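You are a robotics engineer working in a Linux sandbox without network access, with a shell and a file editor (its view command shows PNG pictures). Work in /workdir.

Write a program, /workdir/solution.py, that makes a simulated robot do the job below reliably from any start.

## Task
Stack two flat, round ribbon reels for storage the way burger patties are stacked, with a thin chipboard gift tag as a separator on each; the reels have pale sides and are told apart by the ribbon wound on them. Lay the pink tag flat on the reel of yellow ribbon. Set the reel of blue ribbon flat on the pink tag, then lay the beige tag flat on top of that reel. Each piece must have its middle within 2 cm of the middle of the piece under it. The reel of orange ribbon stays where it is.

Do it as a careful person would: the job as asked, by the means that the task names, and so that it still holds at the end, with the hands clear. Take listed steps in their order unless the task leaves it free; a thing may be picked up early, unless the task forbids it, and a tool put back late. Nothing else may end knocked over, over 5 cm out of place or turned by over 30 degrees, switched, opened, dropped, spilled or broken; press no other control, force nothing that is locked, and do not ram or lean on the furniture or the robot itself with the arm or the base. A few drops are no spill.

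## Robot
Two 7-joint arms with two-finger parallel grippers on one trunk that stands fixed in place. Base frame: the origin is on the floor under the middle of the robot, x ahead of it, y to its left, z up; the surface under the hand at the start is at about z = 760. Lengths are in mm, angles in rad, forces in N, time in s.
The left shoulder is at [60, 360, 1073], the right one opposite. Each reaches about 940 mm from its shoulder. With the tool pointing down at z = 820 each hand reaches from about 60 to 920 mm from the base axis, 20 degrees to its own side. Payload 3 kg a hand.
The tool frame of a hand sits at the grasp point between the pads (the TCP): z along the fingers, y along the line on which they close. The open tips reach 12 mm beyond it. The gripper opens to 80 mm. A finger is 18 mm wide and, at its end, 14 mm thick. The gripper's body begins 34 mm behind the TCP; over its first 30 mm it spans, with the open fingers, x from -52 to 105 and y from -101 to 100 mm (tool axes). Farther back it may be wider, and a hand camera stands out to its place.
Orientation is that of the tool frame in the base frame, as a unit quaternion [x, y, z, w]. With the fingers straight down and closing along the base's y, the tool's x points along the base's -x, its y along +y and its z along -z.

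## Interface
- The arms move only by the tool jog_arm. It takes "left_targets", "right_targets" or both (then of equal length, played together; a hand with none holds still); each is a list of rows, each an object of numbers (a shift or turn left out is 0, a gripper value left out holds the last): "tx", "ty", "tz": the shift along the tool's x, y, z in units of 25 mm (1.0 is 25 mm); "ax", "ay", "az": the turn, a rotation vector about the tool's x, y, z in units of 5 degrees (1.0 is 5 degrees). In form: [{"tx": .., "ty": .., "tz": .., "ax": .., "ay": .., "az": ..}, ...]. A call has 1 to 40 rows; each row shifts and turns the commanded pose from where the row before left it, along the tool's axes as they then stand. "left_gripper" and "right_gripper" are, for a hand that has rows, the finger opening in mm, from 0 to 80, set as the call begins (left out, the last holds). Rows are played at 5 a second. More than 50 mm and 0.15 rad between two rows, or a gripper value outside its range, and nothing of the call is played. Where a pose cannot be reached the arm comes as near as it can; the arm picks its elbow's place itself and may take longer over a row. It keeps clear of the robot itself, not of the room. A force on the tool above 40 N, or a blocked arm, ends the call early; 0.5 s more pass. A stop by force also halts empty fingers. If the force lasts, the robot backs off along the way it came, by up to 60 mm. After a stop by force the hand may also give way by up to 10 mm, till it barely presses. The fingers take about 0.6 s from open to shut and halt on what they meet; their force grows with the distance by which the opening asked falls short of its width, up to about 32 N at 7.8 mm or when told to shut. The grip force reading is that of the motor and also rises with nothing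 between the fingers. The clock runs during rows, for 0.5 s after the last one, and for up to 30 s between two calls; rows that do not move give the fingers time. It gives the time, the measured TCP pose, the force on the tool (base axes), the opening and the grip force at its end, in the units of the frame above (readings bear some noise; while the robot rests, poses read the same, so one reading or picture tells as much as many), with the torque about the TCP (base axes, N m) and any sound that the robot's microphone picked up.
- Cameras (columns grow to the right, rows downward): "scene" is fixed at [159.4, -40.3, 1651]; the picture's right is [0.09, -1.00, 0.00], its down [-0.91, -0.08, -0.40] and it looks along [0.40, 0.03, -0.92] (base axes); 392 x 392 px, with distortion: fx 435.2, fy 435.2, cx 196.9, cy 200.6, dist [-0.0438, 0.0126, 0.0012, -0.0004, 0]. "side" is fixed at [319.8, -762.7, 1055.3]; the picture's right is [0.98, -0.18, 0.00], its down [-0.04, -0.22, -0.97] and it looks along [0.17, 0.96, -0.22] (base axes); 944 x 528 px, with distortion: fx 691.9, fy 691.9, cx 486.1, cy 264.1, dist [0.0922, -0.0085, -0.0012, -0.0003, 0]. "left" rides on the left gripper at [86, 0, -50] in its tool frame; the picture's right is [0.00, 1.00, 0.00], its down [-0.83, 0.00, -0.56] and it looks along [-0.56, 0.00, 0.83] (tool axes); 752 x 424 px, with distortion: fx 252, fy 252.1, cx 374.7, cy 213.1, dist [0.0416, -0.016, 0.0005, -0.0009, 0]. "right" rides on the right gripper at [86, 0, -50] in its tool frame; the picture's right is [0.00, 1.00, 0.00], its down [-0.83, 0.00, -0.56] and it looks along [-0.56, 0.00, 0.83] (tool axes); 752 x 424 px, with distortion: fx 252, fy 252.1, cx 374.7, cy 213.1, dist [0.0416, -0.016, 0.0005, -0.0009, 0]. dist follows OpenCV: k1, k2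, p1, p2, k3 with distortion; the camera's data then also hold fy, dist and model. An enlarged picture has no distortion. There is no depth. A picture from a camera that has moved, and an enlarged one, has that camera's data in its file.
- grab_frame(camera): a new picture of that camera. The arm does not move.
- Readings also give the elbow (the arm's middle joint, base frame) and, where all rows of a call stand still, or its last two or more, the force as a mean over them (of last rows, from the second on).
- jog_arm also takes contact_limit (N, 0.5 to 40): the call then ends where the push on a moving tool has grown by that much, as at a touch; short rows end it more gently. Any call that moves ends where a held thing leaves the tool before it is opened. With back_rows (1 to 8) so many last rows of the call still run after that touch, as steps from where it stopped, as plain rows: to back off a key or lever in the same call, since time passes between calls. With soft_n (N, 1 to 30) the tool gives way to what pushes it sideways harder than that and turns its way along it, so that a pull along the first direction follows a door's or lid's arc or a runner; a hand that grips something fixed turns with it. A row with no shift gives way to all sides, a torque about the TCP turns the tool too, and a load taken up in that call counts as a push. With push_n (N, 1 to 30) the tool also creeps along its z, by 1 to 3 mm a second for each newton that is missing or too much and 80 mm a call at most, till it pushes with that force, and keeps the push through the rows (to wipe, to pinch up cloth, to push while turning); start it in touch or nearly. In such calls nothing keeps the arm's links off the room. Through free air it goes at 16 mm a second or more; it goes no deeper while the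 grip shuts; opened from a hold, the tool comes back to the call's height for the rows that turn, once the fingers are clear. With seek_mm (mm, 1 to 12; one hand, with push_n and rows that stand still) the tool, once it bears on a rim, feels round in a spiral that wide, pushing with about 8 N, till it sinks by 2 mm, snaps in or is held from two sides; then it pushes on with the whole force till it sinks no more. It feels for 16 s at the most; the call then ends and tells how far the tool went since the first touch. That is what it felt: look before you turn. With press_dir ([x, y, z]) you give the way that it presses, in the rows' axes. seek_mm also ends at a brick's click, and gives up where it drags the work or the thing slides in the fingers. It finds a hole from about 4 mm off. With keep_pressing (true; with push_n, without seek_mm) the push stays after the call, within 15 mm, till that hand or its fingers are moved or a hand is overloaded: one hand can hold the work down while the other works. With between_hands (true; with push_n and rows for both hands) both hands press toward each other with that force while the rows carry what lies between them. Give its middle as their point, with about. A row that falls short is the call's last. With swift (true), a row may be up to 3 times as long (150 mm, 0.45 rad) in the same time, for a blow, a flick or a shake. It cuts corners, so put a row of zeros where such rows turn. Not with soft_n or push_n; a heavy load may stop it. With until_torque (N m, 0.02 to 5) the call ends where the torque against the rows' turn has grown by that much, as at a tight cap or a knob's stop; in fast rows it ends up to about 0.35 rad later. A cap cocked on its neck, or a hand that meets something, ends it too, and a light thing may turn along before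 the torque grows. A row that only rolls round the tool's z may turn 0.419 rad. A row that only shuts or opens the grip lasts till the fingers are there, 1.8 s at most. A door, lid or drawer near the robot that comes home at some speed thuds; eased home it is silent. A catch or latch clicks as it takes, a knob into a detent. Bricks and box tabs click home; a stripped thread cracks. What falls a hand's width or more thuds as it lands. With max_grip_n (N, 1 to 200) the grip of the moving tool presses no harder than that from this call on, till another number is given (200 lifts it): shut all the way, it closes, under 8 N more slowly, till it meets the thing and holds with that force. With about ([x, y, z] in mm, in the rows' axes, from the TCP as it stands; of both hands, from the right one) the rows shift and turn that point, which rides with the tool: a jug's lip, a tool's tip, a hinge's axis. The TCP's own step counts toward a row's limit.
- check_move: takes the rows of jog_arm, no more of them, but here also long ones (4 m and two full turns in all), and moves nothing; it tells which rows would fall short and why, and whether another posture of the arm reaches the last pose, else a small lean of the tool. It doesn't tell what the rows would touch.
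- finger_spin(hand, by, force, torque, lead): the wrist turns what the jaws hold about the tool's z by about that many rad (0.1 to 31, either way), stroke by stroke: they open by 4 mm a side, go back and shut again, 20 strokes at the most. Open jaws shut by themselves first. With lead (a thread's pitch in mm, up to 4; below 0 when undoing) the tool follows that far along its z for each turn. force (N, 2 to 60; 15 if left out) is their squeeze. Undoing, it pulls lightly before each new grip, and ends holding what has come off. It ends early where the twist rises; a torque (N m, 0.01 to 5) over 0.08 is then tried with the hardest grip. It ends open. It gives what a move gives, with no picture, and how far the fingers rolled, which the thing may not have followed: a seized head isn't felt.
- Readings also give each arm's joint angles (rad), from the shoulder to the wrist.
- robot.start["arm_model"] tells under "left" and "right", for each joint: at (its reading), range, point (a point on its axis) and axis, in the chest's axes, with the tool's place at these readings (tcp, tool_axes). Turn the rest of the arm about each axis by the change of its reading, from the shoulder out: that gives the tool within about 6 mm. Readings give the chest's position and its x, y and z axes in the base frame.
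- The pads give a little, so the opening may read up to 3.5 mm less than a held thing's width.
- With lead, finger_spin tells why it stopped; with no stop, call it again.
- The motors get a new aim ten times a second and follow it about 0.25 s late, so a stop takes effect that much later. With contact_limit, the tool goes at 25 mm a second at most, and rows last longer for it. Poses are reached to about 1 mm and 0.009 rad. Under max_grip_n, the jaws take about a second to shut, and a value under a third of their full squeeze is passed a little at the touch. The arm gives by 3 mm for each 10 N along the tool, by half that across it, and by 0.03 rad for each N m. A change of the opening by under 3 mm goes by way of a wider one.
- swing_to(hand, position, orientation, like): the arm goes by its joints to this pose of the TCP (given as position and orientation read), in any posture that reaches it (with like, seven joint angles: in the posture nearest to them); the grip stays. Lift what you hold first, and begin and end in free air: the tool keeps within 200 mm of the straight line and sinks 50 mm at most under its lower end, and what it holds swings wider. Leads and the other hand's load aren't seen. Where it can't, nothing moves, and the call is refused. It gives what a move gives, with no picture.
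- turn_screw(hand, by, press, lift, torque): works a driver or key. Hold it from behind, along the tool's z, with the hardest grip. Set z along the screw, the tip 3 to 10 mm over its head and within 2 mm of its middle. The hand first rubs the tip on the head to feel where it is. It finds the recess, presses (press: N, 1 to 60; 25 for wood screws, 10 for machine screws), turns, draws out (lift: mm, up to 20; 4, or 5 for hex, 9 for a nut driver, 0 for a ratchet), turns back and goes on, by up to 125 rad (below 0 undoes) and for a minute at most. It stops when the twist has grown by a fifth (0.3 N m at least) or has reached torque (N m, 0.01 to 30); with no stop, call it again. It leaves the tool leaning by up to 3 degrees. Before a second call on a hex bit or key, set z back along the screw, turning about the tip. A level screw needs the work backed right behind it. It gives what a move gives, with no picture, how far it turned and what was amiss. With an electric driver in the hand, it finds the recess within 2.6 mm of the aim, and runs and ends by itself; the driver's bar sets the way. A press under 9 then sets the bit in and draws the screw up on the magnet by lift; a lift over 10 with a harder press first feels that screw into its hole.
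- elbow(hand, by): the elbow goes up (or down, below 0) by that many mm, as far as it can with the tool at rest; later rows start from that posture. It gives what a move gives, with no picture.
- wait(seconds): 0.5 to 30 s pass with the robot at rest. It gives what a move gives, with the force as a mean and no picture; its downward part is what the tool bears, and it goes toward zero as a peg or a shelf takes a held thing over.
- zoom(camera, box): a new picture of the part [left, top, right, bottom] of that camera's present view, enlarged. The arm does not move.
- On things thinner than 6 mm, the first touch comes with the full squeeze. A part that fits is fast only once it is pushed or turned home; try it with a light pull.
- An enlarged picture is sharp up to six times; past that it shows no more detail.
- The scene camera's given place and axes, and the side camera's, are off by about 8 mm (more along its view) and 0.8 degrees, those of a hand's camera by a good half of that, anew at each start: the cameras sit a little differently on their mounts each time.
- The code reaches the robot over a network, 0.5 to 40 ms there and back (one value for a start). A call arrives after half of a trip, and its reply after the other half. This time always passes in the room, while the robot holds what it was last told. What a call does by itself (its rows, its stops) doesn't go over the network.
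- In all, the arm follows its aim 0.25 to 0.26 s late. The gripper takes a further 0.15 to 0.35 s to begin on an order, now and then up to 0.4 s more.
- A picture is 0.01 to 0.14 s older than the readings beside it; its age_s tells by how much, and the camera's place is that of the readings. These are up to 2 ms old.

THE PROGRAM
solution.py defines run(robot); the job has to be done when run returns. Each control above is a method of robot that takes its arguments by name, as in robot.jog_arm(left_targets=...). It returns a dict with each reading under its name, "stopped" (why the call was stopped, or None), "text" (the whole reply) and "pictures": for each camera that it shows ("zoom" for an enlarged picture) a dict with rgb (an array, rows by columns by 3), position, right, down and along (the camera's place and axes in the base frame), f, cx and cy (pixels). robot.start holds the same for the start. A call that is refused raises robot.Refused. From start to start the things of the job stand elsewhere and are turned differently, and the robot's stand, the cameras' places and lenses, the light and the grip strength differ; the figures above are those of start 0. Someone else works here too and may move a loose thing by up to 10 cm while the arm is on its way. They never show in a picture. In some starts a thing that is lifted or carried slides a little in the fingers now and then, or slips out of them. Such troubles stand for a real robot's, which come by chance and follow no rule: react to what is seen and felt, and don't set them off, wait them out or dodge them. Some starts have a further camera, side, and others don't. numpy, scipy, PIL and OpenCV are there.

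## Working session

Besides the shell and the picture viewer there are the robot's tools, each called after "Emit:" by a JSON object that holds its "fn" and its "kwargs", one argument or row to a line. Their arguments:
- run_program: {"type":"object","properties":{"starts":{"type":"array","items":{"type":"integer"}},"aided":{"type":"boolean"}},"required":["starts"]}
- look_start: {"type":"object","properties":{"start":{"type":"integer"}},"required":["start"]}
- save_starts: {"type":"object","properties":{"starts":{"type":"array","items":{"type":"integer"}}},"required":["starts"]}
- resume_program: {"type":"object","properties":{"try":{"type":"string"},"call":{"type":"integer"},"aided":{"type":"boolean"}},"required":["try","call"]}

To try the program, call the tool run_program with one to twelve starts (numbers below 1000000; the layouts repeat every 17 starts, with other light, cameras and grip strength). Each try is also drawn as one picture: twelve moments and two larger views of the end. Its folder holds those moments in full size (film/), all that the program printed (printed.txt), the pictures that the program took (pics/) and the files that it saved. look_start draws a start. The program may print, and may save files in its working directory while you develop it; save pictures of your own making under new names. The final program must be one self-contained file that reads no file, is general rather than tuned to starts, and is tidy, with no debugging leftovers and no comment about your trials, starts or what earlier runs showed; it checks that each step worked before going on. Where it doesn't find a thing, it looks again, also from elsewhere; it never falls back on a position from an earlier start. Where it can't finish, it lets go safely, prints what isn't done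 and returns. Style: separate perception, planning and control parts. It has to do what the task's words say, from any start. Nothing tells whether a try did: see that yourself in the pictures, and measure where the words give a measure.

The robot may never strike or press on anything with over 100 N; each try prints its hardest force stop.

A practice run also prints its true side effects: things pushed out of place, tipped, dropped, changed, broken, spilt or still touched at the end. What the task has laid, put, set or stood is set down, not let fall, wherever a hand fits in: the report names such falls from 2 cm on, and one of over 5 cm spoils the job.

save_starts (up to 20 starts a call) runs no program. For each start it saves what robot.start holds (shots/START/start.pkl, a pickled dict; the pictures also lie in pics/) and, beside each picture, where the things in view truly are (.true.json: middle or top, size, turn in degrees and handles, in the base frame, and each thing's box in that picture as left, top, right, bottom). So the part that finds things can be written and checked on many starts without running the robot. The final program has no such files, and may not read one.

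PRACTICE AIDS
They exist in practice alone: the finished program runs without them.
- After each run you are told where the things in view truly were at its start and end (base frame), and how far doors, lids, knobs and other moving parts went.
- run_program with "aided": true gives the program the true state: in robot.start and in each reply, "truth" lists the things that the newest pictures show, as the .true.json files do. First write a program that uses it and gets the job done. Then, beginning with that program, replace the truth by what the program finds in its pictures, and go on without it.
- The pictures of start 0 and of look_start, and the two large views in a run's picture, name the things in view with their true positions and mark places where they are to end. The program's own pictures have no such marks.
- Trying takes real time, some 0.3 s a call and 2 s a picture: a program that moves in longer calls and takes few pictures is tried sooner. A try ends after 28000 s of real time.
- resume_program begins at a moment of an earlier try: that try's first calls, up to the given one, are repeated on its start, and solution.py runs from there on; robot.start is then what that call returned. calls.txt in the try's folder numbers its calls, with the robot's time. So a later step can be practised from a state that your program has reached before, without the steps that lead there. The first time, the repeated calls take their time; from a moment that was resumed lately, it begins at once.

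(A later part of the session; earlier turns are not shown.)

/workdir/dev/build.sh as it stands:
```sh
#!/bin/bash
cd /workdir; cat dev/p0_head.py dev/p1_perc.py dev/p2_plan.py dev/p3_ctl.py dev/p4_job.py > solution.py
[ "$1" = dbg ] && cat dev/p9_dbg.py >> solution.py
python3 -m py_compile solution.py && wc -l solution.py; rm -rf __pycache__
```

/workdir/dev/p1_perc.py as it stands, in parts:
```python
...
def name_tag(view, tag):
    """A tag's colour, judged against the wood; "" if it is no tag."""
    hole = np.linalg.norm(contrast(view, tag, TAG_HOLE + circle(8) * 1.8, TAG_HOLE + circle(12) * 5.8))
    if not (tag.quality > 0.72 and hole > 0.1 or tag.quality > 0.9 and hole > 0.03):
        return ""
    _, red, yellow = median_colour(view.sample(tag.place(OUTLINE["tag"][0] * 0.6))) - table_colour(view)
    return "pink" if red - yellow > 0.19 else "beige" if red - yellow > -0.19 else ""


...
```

View /workdir/m1.png

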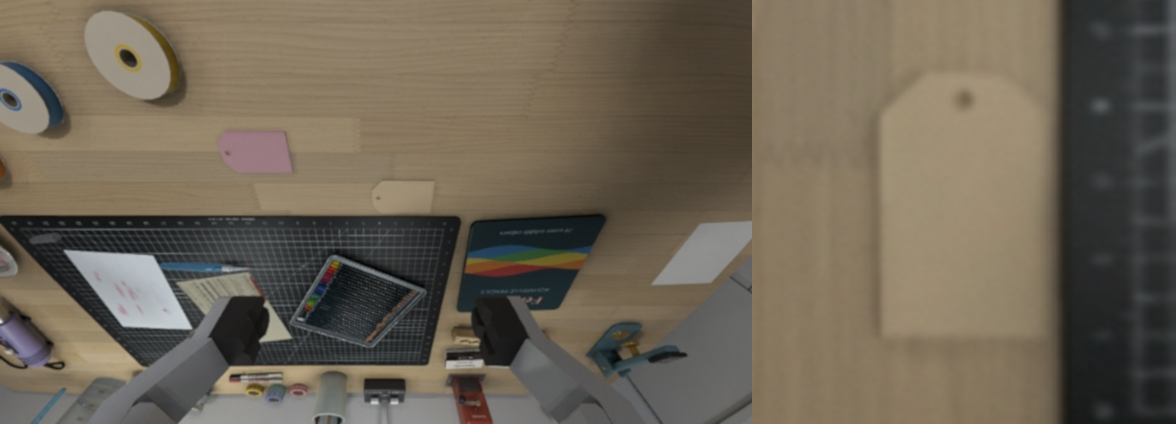

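```bash
cd /workdir; python3 - <<'E'
s=open('dev/p1_perc.py').read()
s=s.replace("tag.quality > 0.72 and hole > 0.1","tag.quality > 0.62 and hole > 0.1")
s=s.replace('''    return "pink" if red - yellow > 0.19 else "beige" if red - yellow > -0.19 else ""''','''    if red > 0.03 and red - yellow > 0.19:
        return "pink"
    return "beige" if abs(red) < 0.07 and abs(yellow) < 0.13 else ""''')
open('dev/p1_perc.py','w').write(s)
E
dev/build.sh dbg
```

```text
1011 solution.py
```

Emit:
{"fn": "run_program", "kwargs": {
  "starts": [16,1],
  "aided": true
}}

```text
start 16: the program ran to its end; ended at 217 s after 94 calls; force stops 1, the hardest at 40 N; side effects: none; picture: runs/005_start16/film.png
truly, at the start (base frame, mm): chipboard gift tag middle [610.0, 3.0, 761.0], turned -90.0 degrees; ribbon reel middle [506.0, -87.0, 769.0], turned 20.0 degrees; ribbon reel middle [543.0, -240.0, 769.0], turned -57.0 degrees; chipboard gift tag middle [677.0, 199.0, 761.0], turned -90.0 degrees; ribbon reel middle [615.0, -370.0, 769.0], turned -90.0 degrees; brush cap middle [750.0, -357.0, 768.0], turned 10.0 degrees; lemon pencil middle [838.0, 164.0, 769.0], turned -119.0 degrees; yellow pencil middle [845.0, 160.0, 769.0], turned -119.0 degrees; orange pencil middle [852.0, 155.0, 769.0], turned -119.0 degrees; scarlet pencil middle [859.0, 151.0, 769.0], turned -119.0 degrees; cherry pencil middle [867.0, 147.0, 769.0], turned -119.0 degrees; magenta pencil middle [874.0, 143.0, 769.0], turned -119.0 degrees; water brush middle [812.0, -127.0, 769.0], turned -89.0 degrees; crimson pencil middle [881.0, 140.0, 769.0], turned -119.0 degrees; violet pencil middle [888.0, 135.0, 769.0], turned -119.0 degrees; indigo pencil middle [895.0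, 131.0, 769.0], turned -119.0 degrees
truly, at the end (base frame, mm): chipboard gift tag middle [508.0, -89.0, 780.0], turned -30.0 degrees; ribbon reel middle [506.0, -87.0, 769.0], turned 20.0 degrees; ribbon reel middle [508.0, -89.0, 791.0], turned -86.0 degrees; chipboard gift tag middle [508.0, -89.0, 803.0], turned -14.0 degrees; ribbon reel middle [615.0, -370.0, 769.0], turned -90.0 degrees; sponge middle [760.0, -620.0, 776.0]; mixing saucer middle [775.0, -490.0, 768.0], turned -90.0 degrees; brush cap middle [750.0, -357.0, 768.0], turned 10.0 degrees
(634, 247, 761, -93, 0)]
      t171.5 l n4 [646.6 199.6 780.5] y-90 w12.4 f0.0   TRUE [(633, 247, 761, -93, 0)]
      t172.6 l n3 [645.8 200.  822.1] y-90 w12.4 f0.1   
      t174.2 l n3 [654.7 199.3 824. ] y-90 w65.4 f0.1   
   find (beige) -> <beige [633.8 247.7 761.8] y267 t0.4 q0.98>
      t176.5 l n3 [633.8 247.9 824. ] y-90 w65.4 f0.2   
   find (beige) -> <beige [634.2 247.6 762. ] y267 t0.5 q1.00>
      t178.8 l n3 [633.9 248.1 783.5] y-93 w65.4 f0.1   
      t182.1 l n16 [634.3 246.3 759.8] y-93 w65.4 f0.0 c touch 
      t183.8 l n1 [634.6 247.6 759.9] y-93 w55.3 f12.4 m  TRUE [(634, 247, 761, -93, 0)]
      t184.5 l n1 [634.6 247.6 759.9] y-93 w55.3 f12.2   
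      t186.7 l n8 [633.9 246.9 809.3] y-93 w55.3 f13.0   TRUE [(634, 246, 810, -93, 0)]
      t190.8 l n18 [571.7 -15.5 807.4] y-13 w55.3 f12.8   TRUE [(573, -16, 808, -14, 0), (615, -370, 769, -90, 0)]
   find (blue) -> <blue [507.9 -89.3 801.2] y0 t0.1 q0.92>
   held {<beige [572.7 -15.6 810.1] y346 t1.2 q0.92>}
>> set_down (left,[506.9 -89.1],802.10,0.00)
      t193.7 l n6 [507.2 -88.4 808.4] y-13 w55.3 f12.7   TRUE [(508, -89, 809, -14, 0)]
      t195.3 l n7 [507.3 -89.2 801.8] y-13 w55.3 f12.5 c touch TRUE [(508, -89, 803, -14, 0), (508, -89, 791, -87, 0), (508, -89, 780, -30, 0)]
      t196.2 l n1 [507.4 -89.2 802.3] y-13 w59.9 f0.0 m stopped in row 1 (left hand): the force on the tool passed its limit at 40 N (the readings are from after the stop); the commanded pose is now the measured one TRUE [(508, -89, 791, -86, 0)]
      t197.3 l n1 [507.5 -89.2 802.3] y-13 w66.1 f0.0 m  
      t199.1 l n6 [507.9 -88.9 826.1] y-13 w66.1 f0.0   
>> check_layer (left,beige)
      t200.2 l n3 [506.9 -89.4 866.4] y-13 w66.1 f0.0   
   find (beige) -> <beige [508.1 -88.8 804.3] y347 t0.9 q0.96>
   note_beneath (<beige [508.1 -88.8 804.3] y347 t0.9 q0.96>) -> ()
      t202.1 l n3 [508.9 -89.4 866.1] y-21 w66.1 f0.1   
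   find (beige) -> <beige [508.2 -88.5 804.4] y347 t1.0 q0.99>
   note_beneath (<beige [508.2 -88.5 804.4] y347 t1.0 q0.99>) -> ()
      t209.2 l n29 [508.4 -88.2 865.8] y-159 w66.1 f0.0   
   find (beige) -> <beige [509.3 -88.9 804. ] y346 t1.0 q0.96>
   note_beneath (<beige [509.3 -88.9 804. ] y346 t1.0 q0.96>) -> (blue,yellow,pink)
      (<blue [510.3 -87.9 802.1] y0 t0.0 q0.60>,<yellow [507.3 -86.9 779.9] y0 t0.0 q0.48>,<pink [506.4 -88.6 784.1] y330 t0.1 q0.86>)
      t217.2 l n33 [430.2 541.1 988.7] y-0 w80.0 f0.1   
Done: yellow reel, pink tag, blue reel and beige tag are stacked.

start 1: the program ran to its end; ended at 335 s after 130 calls; force stops 0; side effects: none; picture: runs/005_start1/film.png
truly, at the start (base frame, mm): chipboard gift tag middle [603.0, 131.0, 761.0], turned -90.0 degrees; ribbon reel middle [562.0, 21.0, 769.0], turned -84.0 degrees; ribbon reel middle [559.0, -171.0, 769.0], turned 162.0 degrees; chipboard gift tag middle [668.0, 498.0, 761.0], turned -90.0 degrees; ribbon reel middle [665.0, -320.0, 769.0], turned -90.0 degrees; water brush middle [862.0, -77.0, 769.0], turned -89.0 degrees; brush cap middle [800.0, -307.0, 768.0], turned 10.0 degrees
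truly, at the end (base frame, mm): chipboard gift tag middle [563.0, 22.0, 780.0], turned 0.0 degrees; ribbon reel middle [562.0, 21.0, 769.0], turned -84.0 degrees; ribbon reel middle [564.0, 21.0, 791.0], turned 110.0 degrees; chipboard gift tag middle [565.0, 20.0, 803.0], turned 2.0 degrees; ribbon reel middle [665.0, -320.0, 769.0], turned -90.0 degrees; sponge middle [810.0, -570.0, 776.0]
 (<orange [ 662.5 -318.6  780. ] y-0 t0.0 q0.98>) -> ()
   survey () -> None
      {<yellow [559.8  22.9 780. ] y0 t0.0 q0.74>,<blue [560.8  20.9 802.2] y0 t0.0 q0.90>,<beige [570.8  35.9 804.4] y352 t0.0 q0.94>,<pink [559.9  22.8 783.8] y0 t0.0 q0.92>,<orange [ 662.5 -318.6  780. ] y-0 t0.0 q0.98>}
      t298.0 r n11 [ 430.  -540.1  989. ] y-0 w80.0 f0.0   
>> carry_onto (left,beige,blue)
      t300.5 l n10 [570.9  35.9 866. ] y-8 w66.0 f0.0   
   find (beige) -> <beige [572.3  35.  804.3] y352 t0.9 q0.91>
      t302.4 l n3 [572.2  36.1 827.6] y-8 w66.0 f0.0   
      t305.5 l n13 [572.3  35.5 802. ] y-8 w66.0 f0.0 c  
      t306.8 l n1 [572.4  35.5 802. ] y-8 w54.9 f15.1 m  TRUE [(563, 21, 792, 110, 0), (563, 22, 781, 0, 0), (574, 36, 803, -8, 1)]
      t307.5 l n1 [572.3  35.5 802. ] y-8 w54.9 f15.1   TRUE [(563, 21, 791, 110, 0), (563, 22, 780, 0, 0)]
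      t308.7 l n3 [572.3  35.5 808.7] y-8 w54.9 f14.9   TRUE [(563, 21, 792, 110, 0), (563, 22, 781, 0, 0), (573, 35, 809, -8, 1)]
      t310.0 l n4 [604.7 107.  810.1] y2 w54.9 f15.0   TRUE [(606, 107, 811, 2, 1)]
   find (blue) -> <blue [563.   22.1 801.6] y0 t0.1 q0.88>
   held {<beige [605.  107.6 812.6] y1 t1.3 q0.90>}
>> set_down (left,[562.6  21.5],802.20,-0.20)
      t312.7 l n6 [564.   21.5 810. ] y2 w54.9 f15.0   TRUE [(565, 22, 811, 2, 1), (665, -320, 769, -90, 0)]
      t314.2 l n7 [563.4  21.3 801.8] y2 w54.9 f15.2 c touch TRUE [(564, 21, 791, 110, 0), (565, 21, 803, 2, 1), (563, 22, 780, 0, 0)]
      t315.7 l n1 [563.4  21.3 801.8] y2 w66.3 f0.1 m  TRUE [(565, 20, 802, 2, 0)]
      t317.4 l n6 [564.5  20.8 826. ] y2 w66.3 f0.1   TRUE [(565, 20, 803, 2, 0)]
>> check_layer (left,beige)
      t318.5 l n3 [561.8  22.7 865.6] y2 w66.3 f0.0   
   find (beige) -> <beige [564.2  21.2 804.5] y2 t0.6 q1.00>
   note_beneath (<beige [564.2  21.2 804.5] y2 t0.6 q1.00>) -> ()
      t320.5 l n4 [565.2  21.4 866.6] y-10 w66.3 f0.1   
   find (beige) -> <beige [564.3  21.4 804.5] y2 t0.4 q0.96>
   note_beneath (<beige [564.3  21.4 804.5] y2 t0.4 q0.96>) -> ()
      t327.6 l n29 [566.   21.1 867.2] y-148 w66.3 f0.0   
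   find (beige) -> <beige [565.9  21.9 804.9] y2 t0.2 q1.00>
   note_beneath (<beige [565.9  21.9 804.9] y2 t0.2 q1.00>) -> (blue,yellow,pink)
      (<blue [563.9  22.9 802.2] y0 t0.0 q0.44>,<yellow [560.9  22.9 780. ] y0 t0.0 q0.25>,<pink [561.1  22.8 783.8] y0 t0.0 q0.92>)
      t335.3 l n31 [429.9 539.9 988.9] y-0 w80.2 f0.0   
Done: yellow reel, pink tag, blue reel and beige tag are stacked.
```

```bash
cd /workdir; grep -v "note_beneath.*-> ()" runs/005_start1/printed.txt | cut -c1-190 | head -150
```

```text
      t2.0 l n7 [468.2 250.9 989.5] y-0 w79.8 f0.0   TRUE [(562, 21, 769, -84, 0), (668, 498, 761, -90, 0), (559, -171, 769, 162, 0), (603, 131, 761, -90, 0), (665, -320, 769, -90, 0)]
      t12.8 r n8 [ 470.2 -250.5  991.3] y-0 w80.1 f0.0   
   survey () -> None
      {<yellow [560.3  21.7 773.3] y-0 t0.1 q1.00>,<blue [ 558.8 -168.8  771.7] y-0 t0.1 q1.00>,<beige [675.2 503.6 760.3] y270 t0.1 q1.00>,<pink [608.5 135.5 759.6] y270 t0.0 q1.00>,<orange
      t23.7 r n11 [ 429.3 -540.1  989.2] y0 w80.1 f0.0   
>> carry_onto (left,pink,yellow)
      t26.2 l n10 [611.  134.7 823.7] y36 w66.3 f0.1   
   find (pink) -> <pink [605.6 138.2 760.6] y270 t0.4 q1.00>
      t30.7 l n14 [605.  137.6 825.1] y-27 w66.3 f0.1   
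   find (pink) -> <pink [609.2 132.6 760.5] y270 t0.3 q1.00>
      t35.0 l n14 [609.4 132.2 824.5] y-90 w66.3 f0.1   
   find (pink) -> <pink [606.2 126.4 760.3] y270 t0.3 q1.00>
   calibrate (left,pink,-1.57) -> True
     camera_error [ 5.7 -3.3 -1.7]
      t37.3 l n3 [606.1 127.  823.6] y-90 w66.3 f0.0   
   find (pink) -> <pink [602.8 132.6 762. ] y270 t0.2 q1.00>
      t39.3 l n3 [602.4 133.1 785.6] y-90 w66.3 f0.2   
      t42.6 l n17 [603.3 132.8 759.8] y-90 w66.3 f0.0 c touch 
      t44.0 l n1 [603.1 132.7 759.8] y-90 w55.1 f14.8 m  
      t44.7 l n1 [603.2 132.7 759.8] y-90 w55.1 f15.2   
      t46.2 l n5 [603.3 132.7 786.7] y-90 w55.1 f15.0   TRUE [(603, 131, 788, -90, 0)]
      t50.7 l n20 [608.4 105.9 786.9] y0 w55.1 f15.0   TRUE [(610, 106, 787, 0, 0)]
   find (yellow) -> <yellow [561.5  21.8 779.5] y-0 t0.1 q0.93>
   held {<pink [608.6 106.3 789.2] y-0 t0.3 q0.97>}
>> set_down (left,[561.3  21.4],779.80,0.00)
      t53.4 l n6 [561.4  21.3 787.6] y-0 w55.1 f15.2   TRUE [(563, 21, 788, 0, 0), (665, -320, 769, -90, 0)]
      t55.1 l n7 [560.8  21.4 779.9] y-0 w55.1 f15.3 c touch TRUE [(563, 21, 781, 0, 0)]
      t56.2 l n1 [560.9  21.4 779.9] y-0 w66.4 f0.0 m  
      t57.9 l n6 [560.3  21.  803.9] y-0 w66.4 f0.0   
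>> check_layer (left,pink)
      t59.0 l n3 [560.5  21.3 821.6] y-0 w66.4 f0.0   
      t60.1 l n3 [562.   21.9 844.7] y-0 w66.4 f0.1   
   find (pink) -> <pink [562.7  22.  782.1] y-0 t0.4 q0.99>
      t62.3 l n4 [562.   21.6 843.4] y-10 w66.4 f0.1   
   find (pink) -> <pink [562.5  22.3 782. ] y0 t0.3 q0.99>
      t69.6 l n29 [561.8  21.9 843.6] y-148 w66.4 f0.1   
   find (pink) -> <pink [563.5  22.4 782.7] y-0 t0.4 q1.00>
   note_beneath (<pink [563.5  22.4 782.7] y-0 t0.4 q1.00>) -> (yellow)
      (<yellow [561.5  22.4 779.8] y0 t0.0 q0.34>)
      t77.5 l n31 [429.1 540.  989.5] y0 w80.0 f0.0   
>> carry_onto (right,blue,pink)
      t84.6 r n33 [ 559.7 -169.   842.3] y156 w80.1 f0.0   
   find (blue) -> <blue [ 555.6 -170.3  770.8] y-0 t0.8 q1.00>
      t88.7 r n14 [ 555.7 -169.5  841.2] y93 w80.1 f0.1   
   find (blue) -> <blue [ 557.2 -168.   770.5] y0 t0.8 q1.00>
      t92.8 r n14 [ 556.6 -167.9  841.7] y29 w80.1 f0.1   
   find (blue) -> <blue [ 559.6 -168.1  770.8] y0 t0.6 q1.00>
   calibrate (right,blue,0.52) -> True
     camera_error [ 2.3 -1.  -9.1]
      t94.7 r n3 [ 560.5 -168.8  841.7] y30 w80.1 f0.0   
   find (blue) -> <blue [ 558.2 -170.3  780. ] y0 t0.5 q1.00>
      t96.5 r n3 [ 557.3 -170.   786.8] y30 w80.1 f0.2   
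      t97.6 r n3 [ 558.3 -169.5  786.9] y30 w80.1 f0.0   
      t100.5 r n12 [ 558.4 -169.9  763.6] y30 w80.1 f0.1 c  
      t101.8 r n1 [ 558.4 -169.9  763.5] y30 w75.3 f18.2 m  TRUE [(558, -170, 770, 161, 0)]
      t102.5 r n1 [ 558.5 -169.8  763.5] y30 w75.3 f18.0   
      t104.1 r n5 [ 557.8 -170.2  792.9] y30 w75.3 f17.8   TRUE [(558, -170, 799, 161, 0)]
      t107.0 r n12 [580.4 -73.1 793.9] y-20 w75.3 f17.9   TRUE [(581, -73, 800, 111, 1)]
   find (pink) -> <pink [561.7  22.3 783.6] y0 t0.0 q0.92>
   held {<blue [579.8 -72.1 811.7] y-0 t0.5 q0.92>}
>> set_down (right,[562.2  21.3],782.00,3.70)
      t111.5 r n6 [562.2  21.6 793.3] y-20 w75.0 f18.4   TRUE [(563, 21, 792, 110, 0), (563, 22, 781, 0, 0)]
      t112.5 r n7 [562.2  21.8 792.8] y-20 w75.0 f18.0 c touch TRUE [(563, 22, 780, 0, 0), (563, 21, 791, 110, 0)]
      t113.6 r n1 [562.2  21.9 792.6] y-20 w80.0 f0.1 m  TRUE [(563, 21, 792, 110, 0), (563, 22, 781, 0, 0)]
      t115.3 r n6 [562.4  21.  816.7] y-20 w80.0 f0.0   
>> check_layer (right,blue)
      t116.5 r n3 [562.   21.4 820.6] y-20 w80.0 f0.0   
      t117.6 r n3 [562.   21.4 864.1] y-20 w80.0 f0.1   
   find (blue) -> <blue [562.3  22.5 802.5] y-0 t0.9 q1.00>
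      t125.8 r n36 [561.4  21.6 865.1] y151 w80.0 f0.0   
   find (blue) -> <blue [562.1  22.1 800.3] y-0 t1.7 q0.97>
      t132.7 r n29 [562.2  22.3 864.2] y14 w80.0 f0.0   
   find (blue) -> <blue [562.3  22.2 802.2] y-0 t1.1 q0.99>
Looking again: could not see what the blue reel lies on.
      t136.0 l n11 [469.8 248.9 988.5] y0 w80.0 f0.0   
      t150.1 r n12 [ 469.4 -249.   990.4] y0 w80.0 f0.1   
   note_beneath (<blue [559.9  22.3 803.3] y0 t0.1 q1.00>) -> (yellow,pink)
      (<yellow [559.9  23.3 779.8] y0 t0.0 q0.75>,<pink [560.1  23.2 783.6] y0 t0.0 q0.92>)
   survey () -> None
      {<yellow [559.9  23.3 779.8] y0 t0.0 q0.75>,<blue [559.9  22.3 803.3] y0 t0.1 q1.00>,<beige [669.2 500.1 762.4] y270 t0.0 q1.00>,<pink [560.1  23.2 783.6] y0 t0.0 q0.92>,<orange [ 662.
      t164.1 r n11 [ 429.1 -540.4  989.8] y-0 w80.0 f0.1   
>> carry_onto (left,beige,blue)
      t168.6 l n20 [669.1 501.1 824.5] y-90 w66.0 f0.0   
   find (beige) -> <beige [667.7 499.4 762.2] y270 t0.2 q1.00>
      t170.7 l n3 [667.4 498.5 782.7] y-90 w66.0 f0.0   
      t174.1 l n16 [669. 499. 760.] y-90 w66.0 f0.0 c touch 
      t176.3 l n1 [668.8 499.  760. ] y-90 w54.9 f14.3 m  TRUE [(669, 498, 761, -90, 0)]
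      t177.0 l n1 [668.8 499.  760. ] y-90 w54.9 f14.3   
      t179.5 l n8 [668.5 499.2 808.3] y-90 w39.6 f0.1  stopped in row 8 (left hand): the held thing left the tool; the commanded pose is now the measured one 
      t180.9 l n2 [668.5 499.1 808.3] y-90 w9.5 f0.0   
Looking again: the beige tag slipped out of the fingers.
      t182.0 l n3 [668.2 498.9 829.3] y-90 w0.1 f20.5   
      t186.6 l n20 [470.  250.8 990.2] y-0 w79.9 f0.0   
      t198.0 r n11 [ 469.1 -250.4  988.3] y0 w80.0 f0.0   
   note_beneath (<blue [560.   22.1 803.6] y-0 t0.1 q1.00>) -> (yellow,pink)
      (<yellow [561.   23.1 780. ] y0 t0.0 q0.76>,<pink [561.2  22.9 783.8] y0 t0.0 q0.92>)
   survey () -> None
      {<yellow [561.   23.1 780. ] y0 t0.0 q0.76>,<blue [560.   22.1 803.6] y-0 t0.1 q1.00>,<beige [670.  499.8 762.1] y270 t0.0 q1.00>,<pink [561.2  22.9 783.8] y0 t0.0 q0.92>,<orange [ 662
      t208.9 r n11 [ 431.3 -539.5  990.2] y0 w80.0 f0.0   
>> carry_onto (left,beige,blue)
      t213.4 l n20 [669.5 500.2 824.7] y-90 w65.9 f0.1   
   find (beige) -> <beige [668.7 499.4 762.1] y270 t0.2 q1.00>
      t215.4 l n3 [668.6 498.8 784.8] y-90 w65.9 f0.2   
      t218.9 l n17 [669.  498.9 760.2] y-90 w65.9 f0.1 c touch 
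      t220.8 l n1 [669.1 498.8 760.2] y-90 w55.1 f15.1 m  
      t221.5 l n1 [669.1 498.8 760.2] y-90 w55.1 f14.3   
      t223.7 l n8 [668.8 499.1 809.2] y-90 w55.1 f15.2   TRUE [(669, 498, 810, -90, 0)]
      t225.8 l n20 [652.  381.2 809.7] y-64 w36.3 f0.0  stopped in row 9 (left hand): the held thing left the tool; the commanded pose is now the measured one TRUE [(655, 398, 761, -67, 0)]
      t226.8 l n2 [651.7 383.  810.4] y-64 w14.3 f0.1   
Looking again: the beige tag slipped out of the fingers.
      t227.9 l n3 [652.  383.2 830.3] y-64 w0.1 f20.3   
      t231.2 l n14 [469.7 251.4 991.8] y-0 w79.7 f0.0   TRUE [(665, -320, 769, -90, 0)]
      t241.7 r n11 [ 469.3 -249.9  989.9] y-0 w80.0 f0.0   
   note_beneath (<blue [560.1  22.3 803.3] y0 t0.1 q1.00>) -> (yellow,pink)
      (<yellow [561.1  22.3 780.2] y0 t0.0 q0.73>,<pink [561.2  22.2 784. ] y0 t0.0 q0.92>)
   survey () -> None
      {<yellow [561.1  22.3 780.2] y0 t0.0 q0.73>,<blue [560.1  22.3 803.3] y0 t0.1 q1.00>,<beige [655.8 400.3 761.8] y292 t0.1 q1.00>,<pink [561.2  22.2 784. ] y0 t0.0 q0.92>,<orange [ 662.
      t252.2 r n11 [ 430.5 -540.2  990.5] y-0 w80.0 f0.1   
>> carry_onto (left,beige,blue)
      t255.7 l n15 [655.4 400.2 823.6] y-67 w66.0 f0.0   
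   find (beige) -> <beige [654.2 399.6 762.1] y293 t0.3 q1.00>
      t257.6 l n3 [655.4 399.5 784.2] y-67 w66.0 f0.0   
      t261.1 l n16 [654.9 399.3 760. ] y-67 w66.0 f0.0 c touch 
      t262.6 l n1 [655.  399.2 760. ] y-68 w55.1 f15.5 m  TRUE [(655, 399, 761, -68, 0)]
      t263.3 l n1 [655.  399.2 760. ] y-68 w55.1 f15.1   
      t265.4 l n8 [655.4 400.6 809. ] y-68 w55.1 f15.6   TRUE [(656, 400, 810, -67, 0)]
      t268.8 l n14 [618.2  99.3 810. ] y-8 w55.1 f15.0   TRUE [(619, 99, 811, -8, 0)]
   find (blue) -> <blue [562.7  22.4 801.8] y-0 t0.0 q0.89>
   held {<beige [618.7 100.1 812.5] y352 t0.8 q0.87>}
>> set_down (left,[562.2  21.6],802.20,0.00)
      t271.2 l n6 [565.1  23.7 809.9] y-8 w43.2 f0.2  stopped in row 6 (left hand): the held thing left the tool; the commanded pose is now the measured one TRUE [(573, 34, 803, -8, 0), (563
      t272.1 l n2 [565.1  23.6 810.1] y-8 w19.4 f0.1   
Looking again: the beige tag slipped out of the fingers.
      t273.2 l n3 [565.1  23.1 829.2] y-8 w0.0 f20.4   
      t276.0 l n11 [469.4 250.5 989.5] y0 w80.2 f0.2   
      t287.1 r n11 [ 469.2 -250.6  989. ] y-0 w80.0 f0.1   
   note_beneath (<beige [570.8  35.9 804.4] y352 t0.0 q0.94>) -> (blue,yellow,pink)
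      (<blue [560.8  20.9 802.2] y0 t0.0 q0.90>,<yellow [559.8  22.9 780. ] y0 t0.0 q0.74>,<pink [559.9  22.8 783.8] y0 t0.0 q0.92>)
   survey () -> None
      {<yellow [559.8  22.9 780. ] y0 t0.0 q0.74>,<blue [560.8  20.9 802.2] y0 t0.0 q0.90>,<beige [570.8  35.9 804.4] y352 t0.0 q0.94>,<pink [559.9  22.8 783.8] y0 t0.0 q0.92>,<orange [ 662.
      t298.0 r n11 [ 430.  -540.1  989. ] y-0 w80.0 f0.0   
>> carry_onto (left,beige,blue)
      t300.5 l n10 [570.9  35.9 866. ] y-8 w66.0 f0.0   
   find (beige) -> <beige [572.3  35.  804.3] y352 t0.9 q0.91>
      t302.4 l n3 [572.2  36.1 827.6] y-8 w66.0 f0.0   
      t305.5 l n13 [572.3  35.5 802. ] y-8 w66.0 f0.0 c  
      t306.8 l n1 [572.4  35.5 802. ] y-8 w54.9 f15.1 m  TRUE [(563, 21, 792, 110, 0), (563, 22, 781, 0, 0), (574, 36, 803, -8, 1)]
      t307.5 l n1 [572.3  35.5 802. ] y-8 w54.9 f15.1   TRUE [(563, 21, 791, 110, 0), (563, 22, 780, 0, 0)]
      t308.7 l n3 [572.3  35.5 808.7] y-8 w54.9 f14.9   TRUE [(563, 21, 792, 110, 0), (563, 22, 781, 0, 0), (573, 35, 809, -8, 1)]
      t310.0 l n4 [604.7 107.  810.1] y2 w54.9 f15.0   TRUE [(606, 107, 811, 2, 1)]
```

```bash
cd /workdir; grep -v "note_beneath.*-> ()" runs/005_start16/printed.txt | cut -c1-170 | awk '/carry_onto \(left,beige/{f=1} f' | head -16; grep -h "camera_error\|Looking" runs/005_start16/printed.txt; cat runs/005_start16/calls.txt | sed -n 70,80p
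```

```text
>> carry_onto (left,beige,blue)
      t161.8 l n20 [680.6 201.  824.6] y-90 w66.0 f0.0   
   find (beige) -> <beige [677.9 199.5 762.5] y270 t0.6 q1.00>
>> slide_clear (left,<beige [677.9 199.5 762.5] y270 t0.6 q1.00>)
      t164.1 l n3 [677.5 198.8 773.9] y-90 w66.0 f0.0   TRUE [(660, 247, 761, -93, 0)]
      t165.6 l n1 [677.5 198.4 774. ] y-90 w12.0 f0.1 m  
      t167.7 l n10 [678.2 199.5 762.2] y-90 w12.0 f0.1 c touch 
      t170.2 l n10 [647.6 199.5 761.9] y-90 w11.8 f0.1 p  TRUE [(634, 247, 761, -93, 0)]
      t171.5 l n4 [646.6 199.6 780.5] y-90 w12.4 f0.0   TRUE [(633, 247, 761, -93, 0)]
      t172.6 l n3 [645.8 200.  822.1] y-90 w12.4 f0.1   
      t174.2 l n3 [654.7 199.3 824. ] y-90 w65.4 f0.1   
   find (beige) -> <beige [633.8 247.7 761.8] y267 t0.4 q0.98>
      t176.5 l n3 [633.8 247.9 824. ] y-90 w65.4 f0.2   
   find (beige) -> <beige [634.2 247.6 762. ] y267 t0.5 q1.00>
      t178.8 l n3 [633.9 248.1 783.5] y-93 w65.4 f0.1   
      t182.1 l n16 [634.3 246.3 759.8] y-93 w65.4 f0.0 c touch 
     camera_error [ 7.  -3.8  1.3]
     camera_error [ 2.4 -2.  -7.9]
Looking again: could not see what the blue reel lies on.
70 171.5 s jog_arm
71 172.6 s jog_arm
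72 174.2 s jog_arm
73 174.3 s grab_frame
74 176.5 s jog_arm
75 176.5 s grab_frame
76 178.8 s jog_arm
77 182.1 s jog_arm
78 183.8 s jog_arm
79 184.5 s jog_arm
80 186.7 s jog_arm
```

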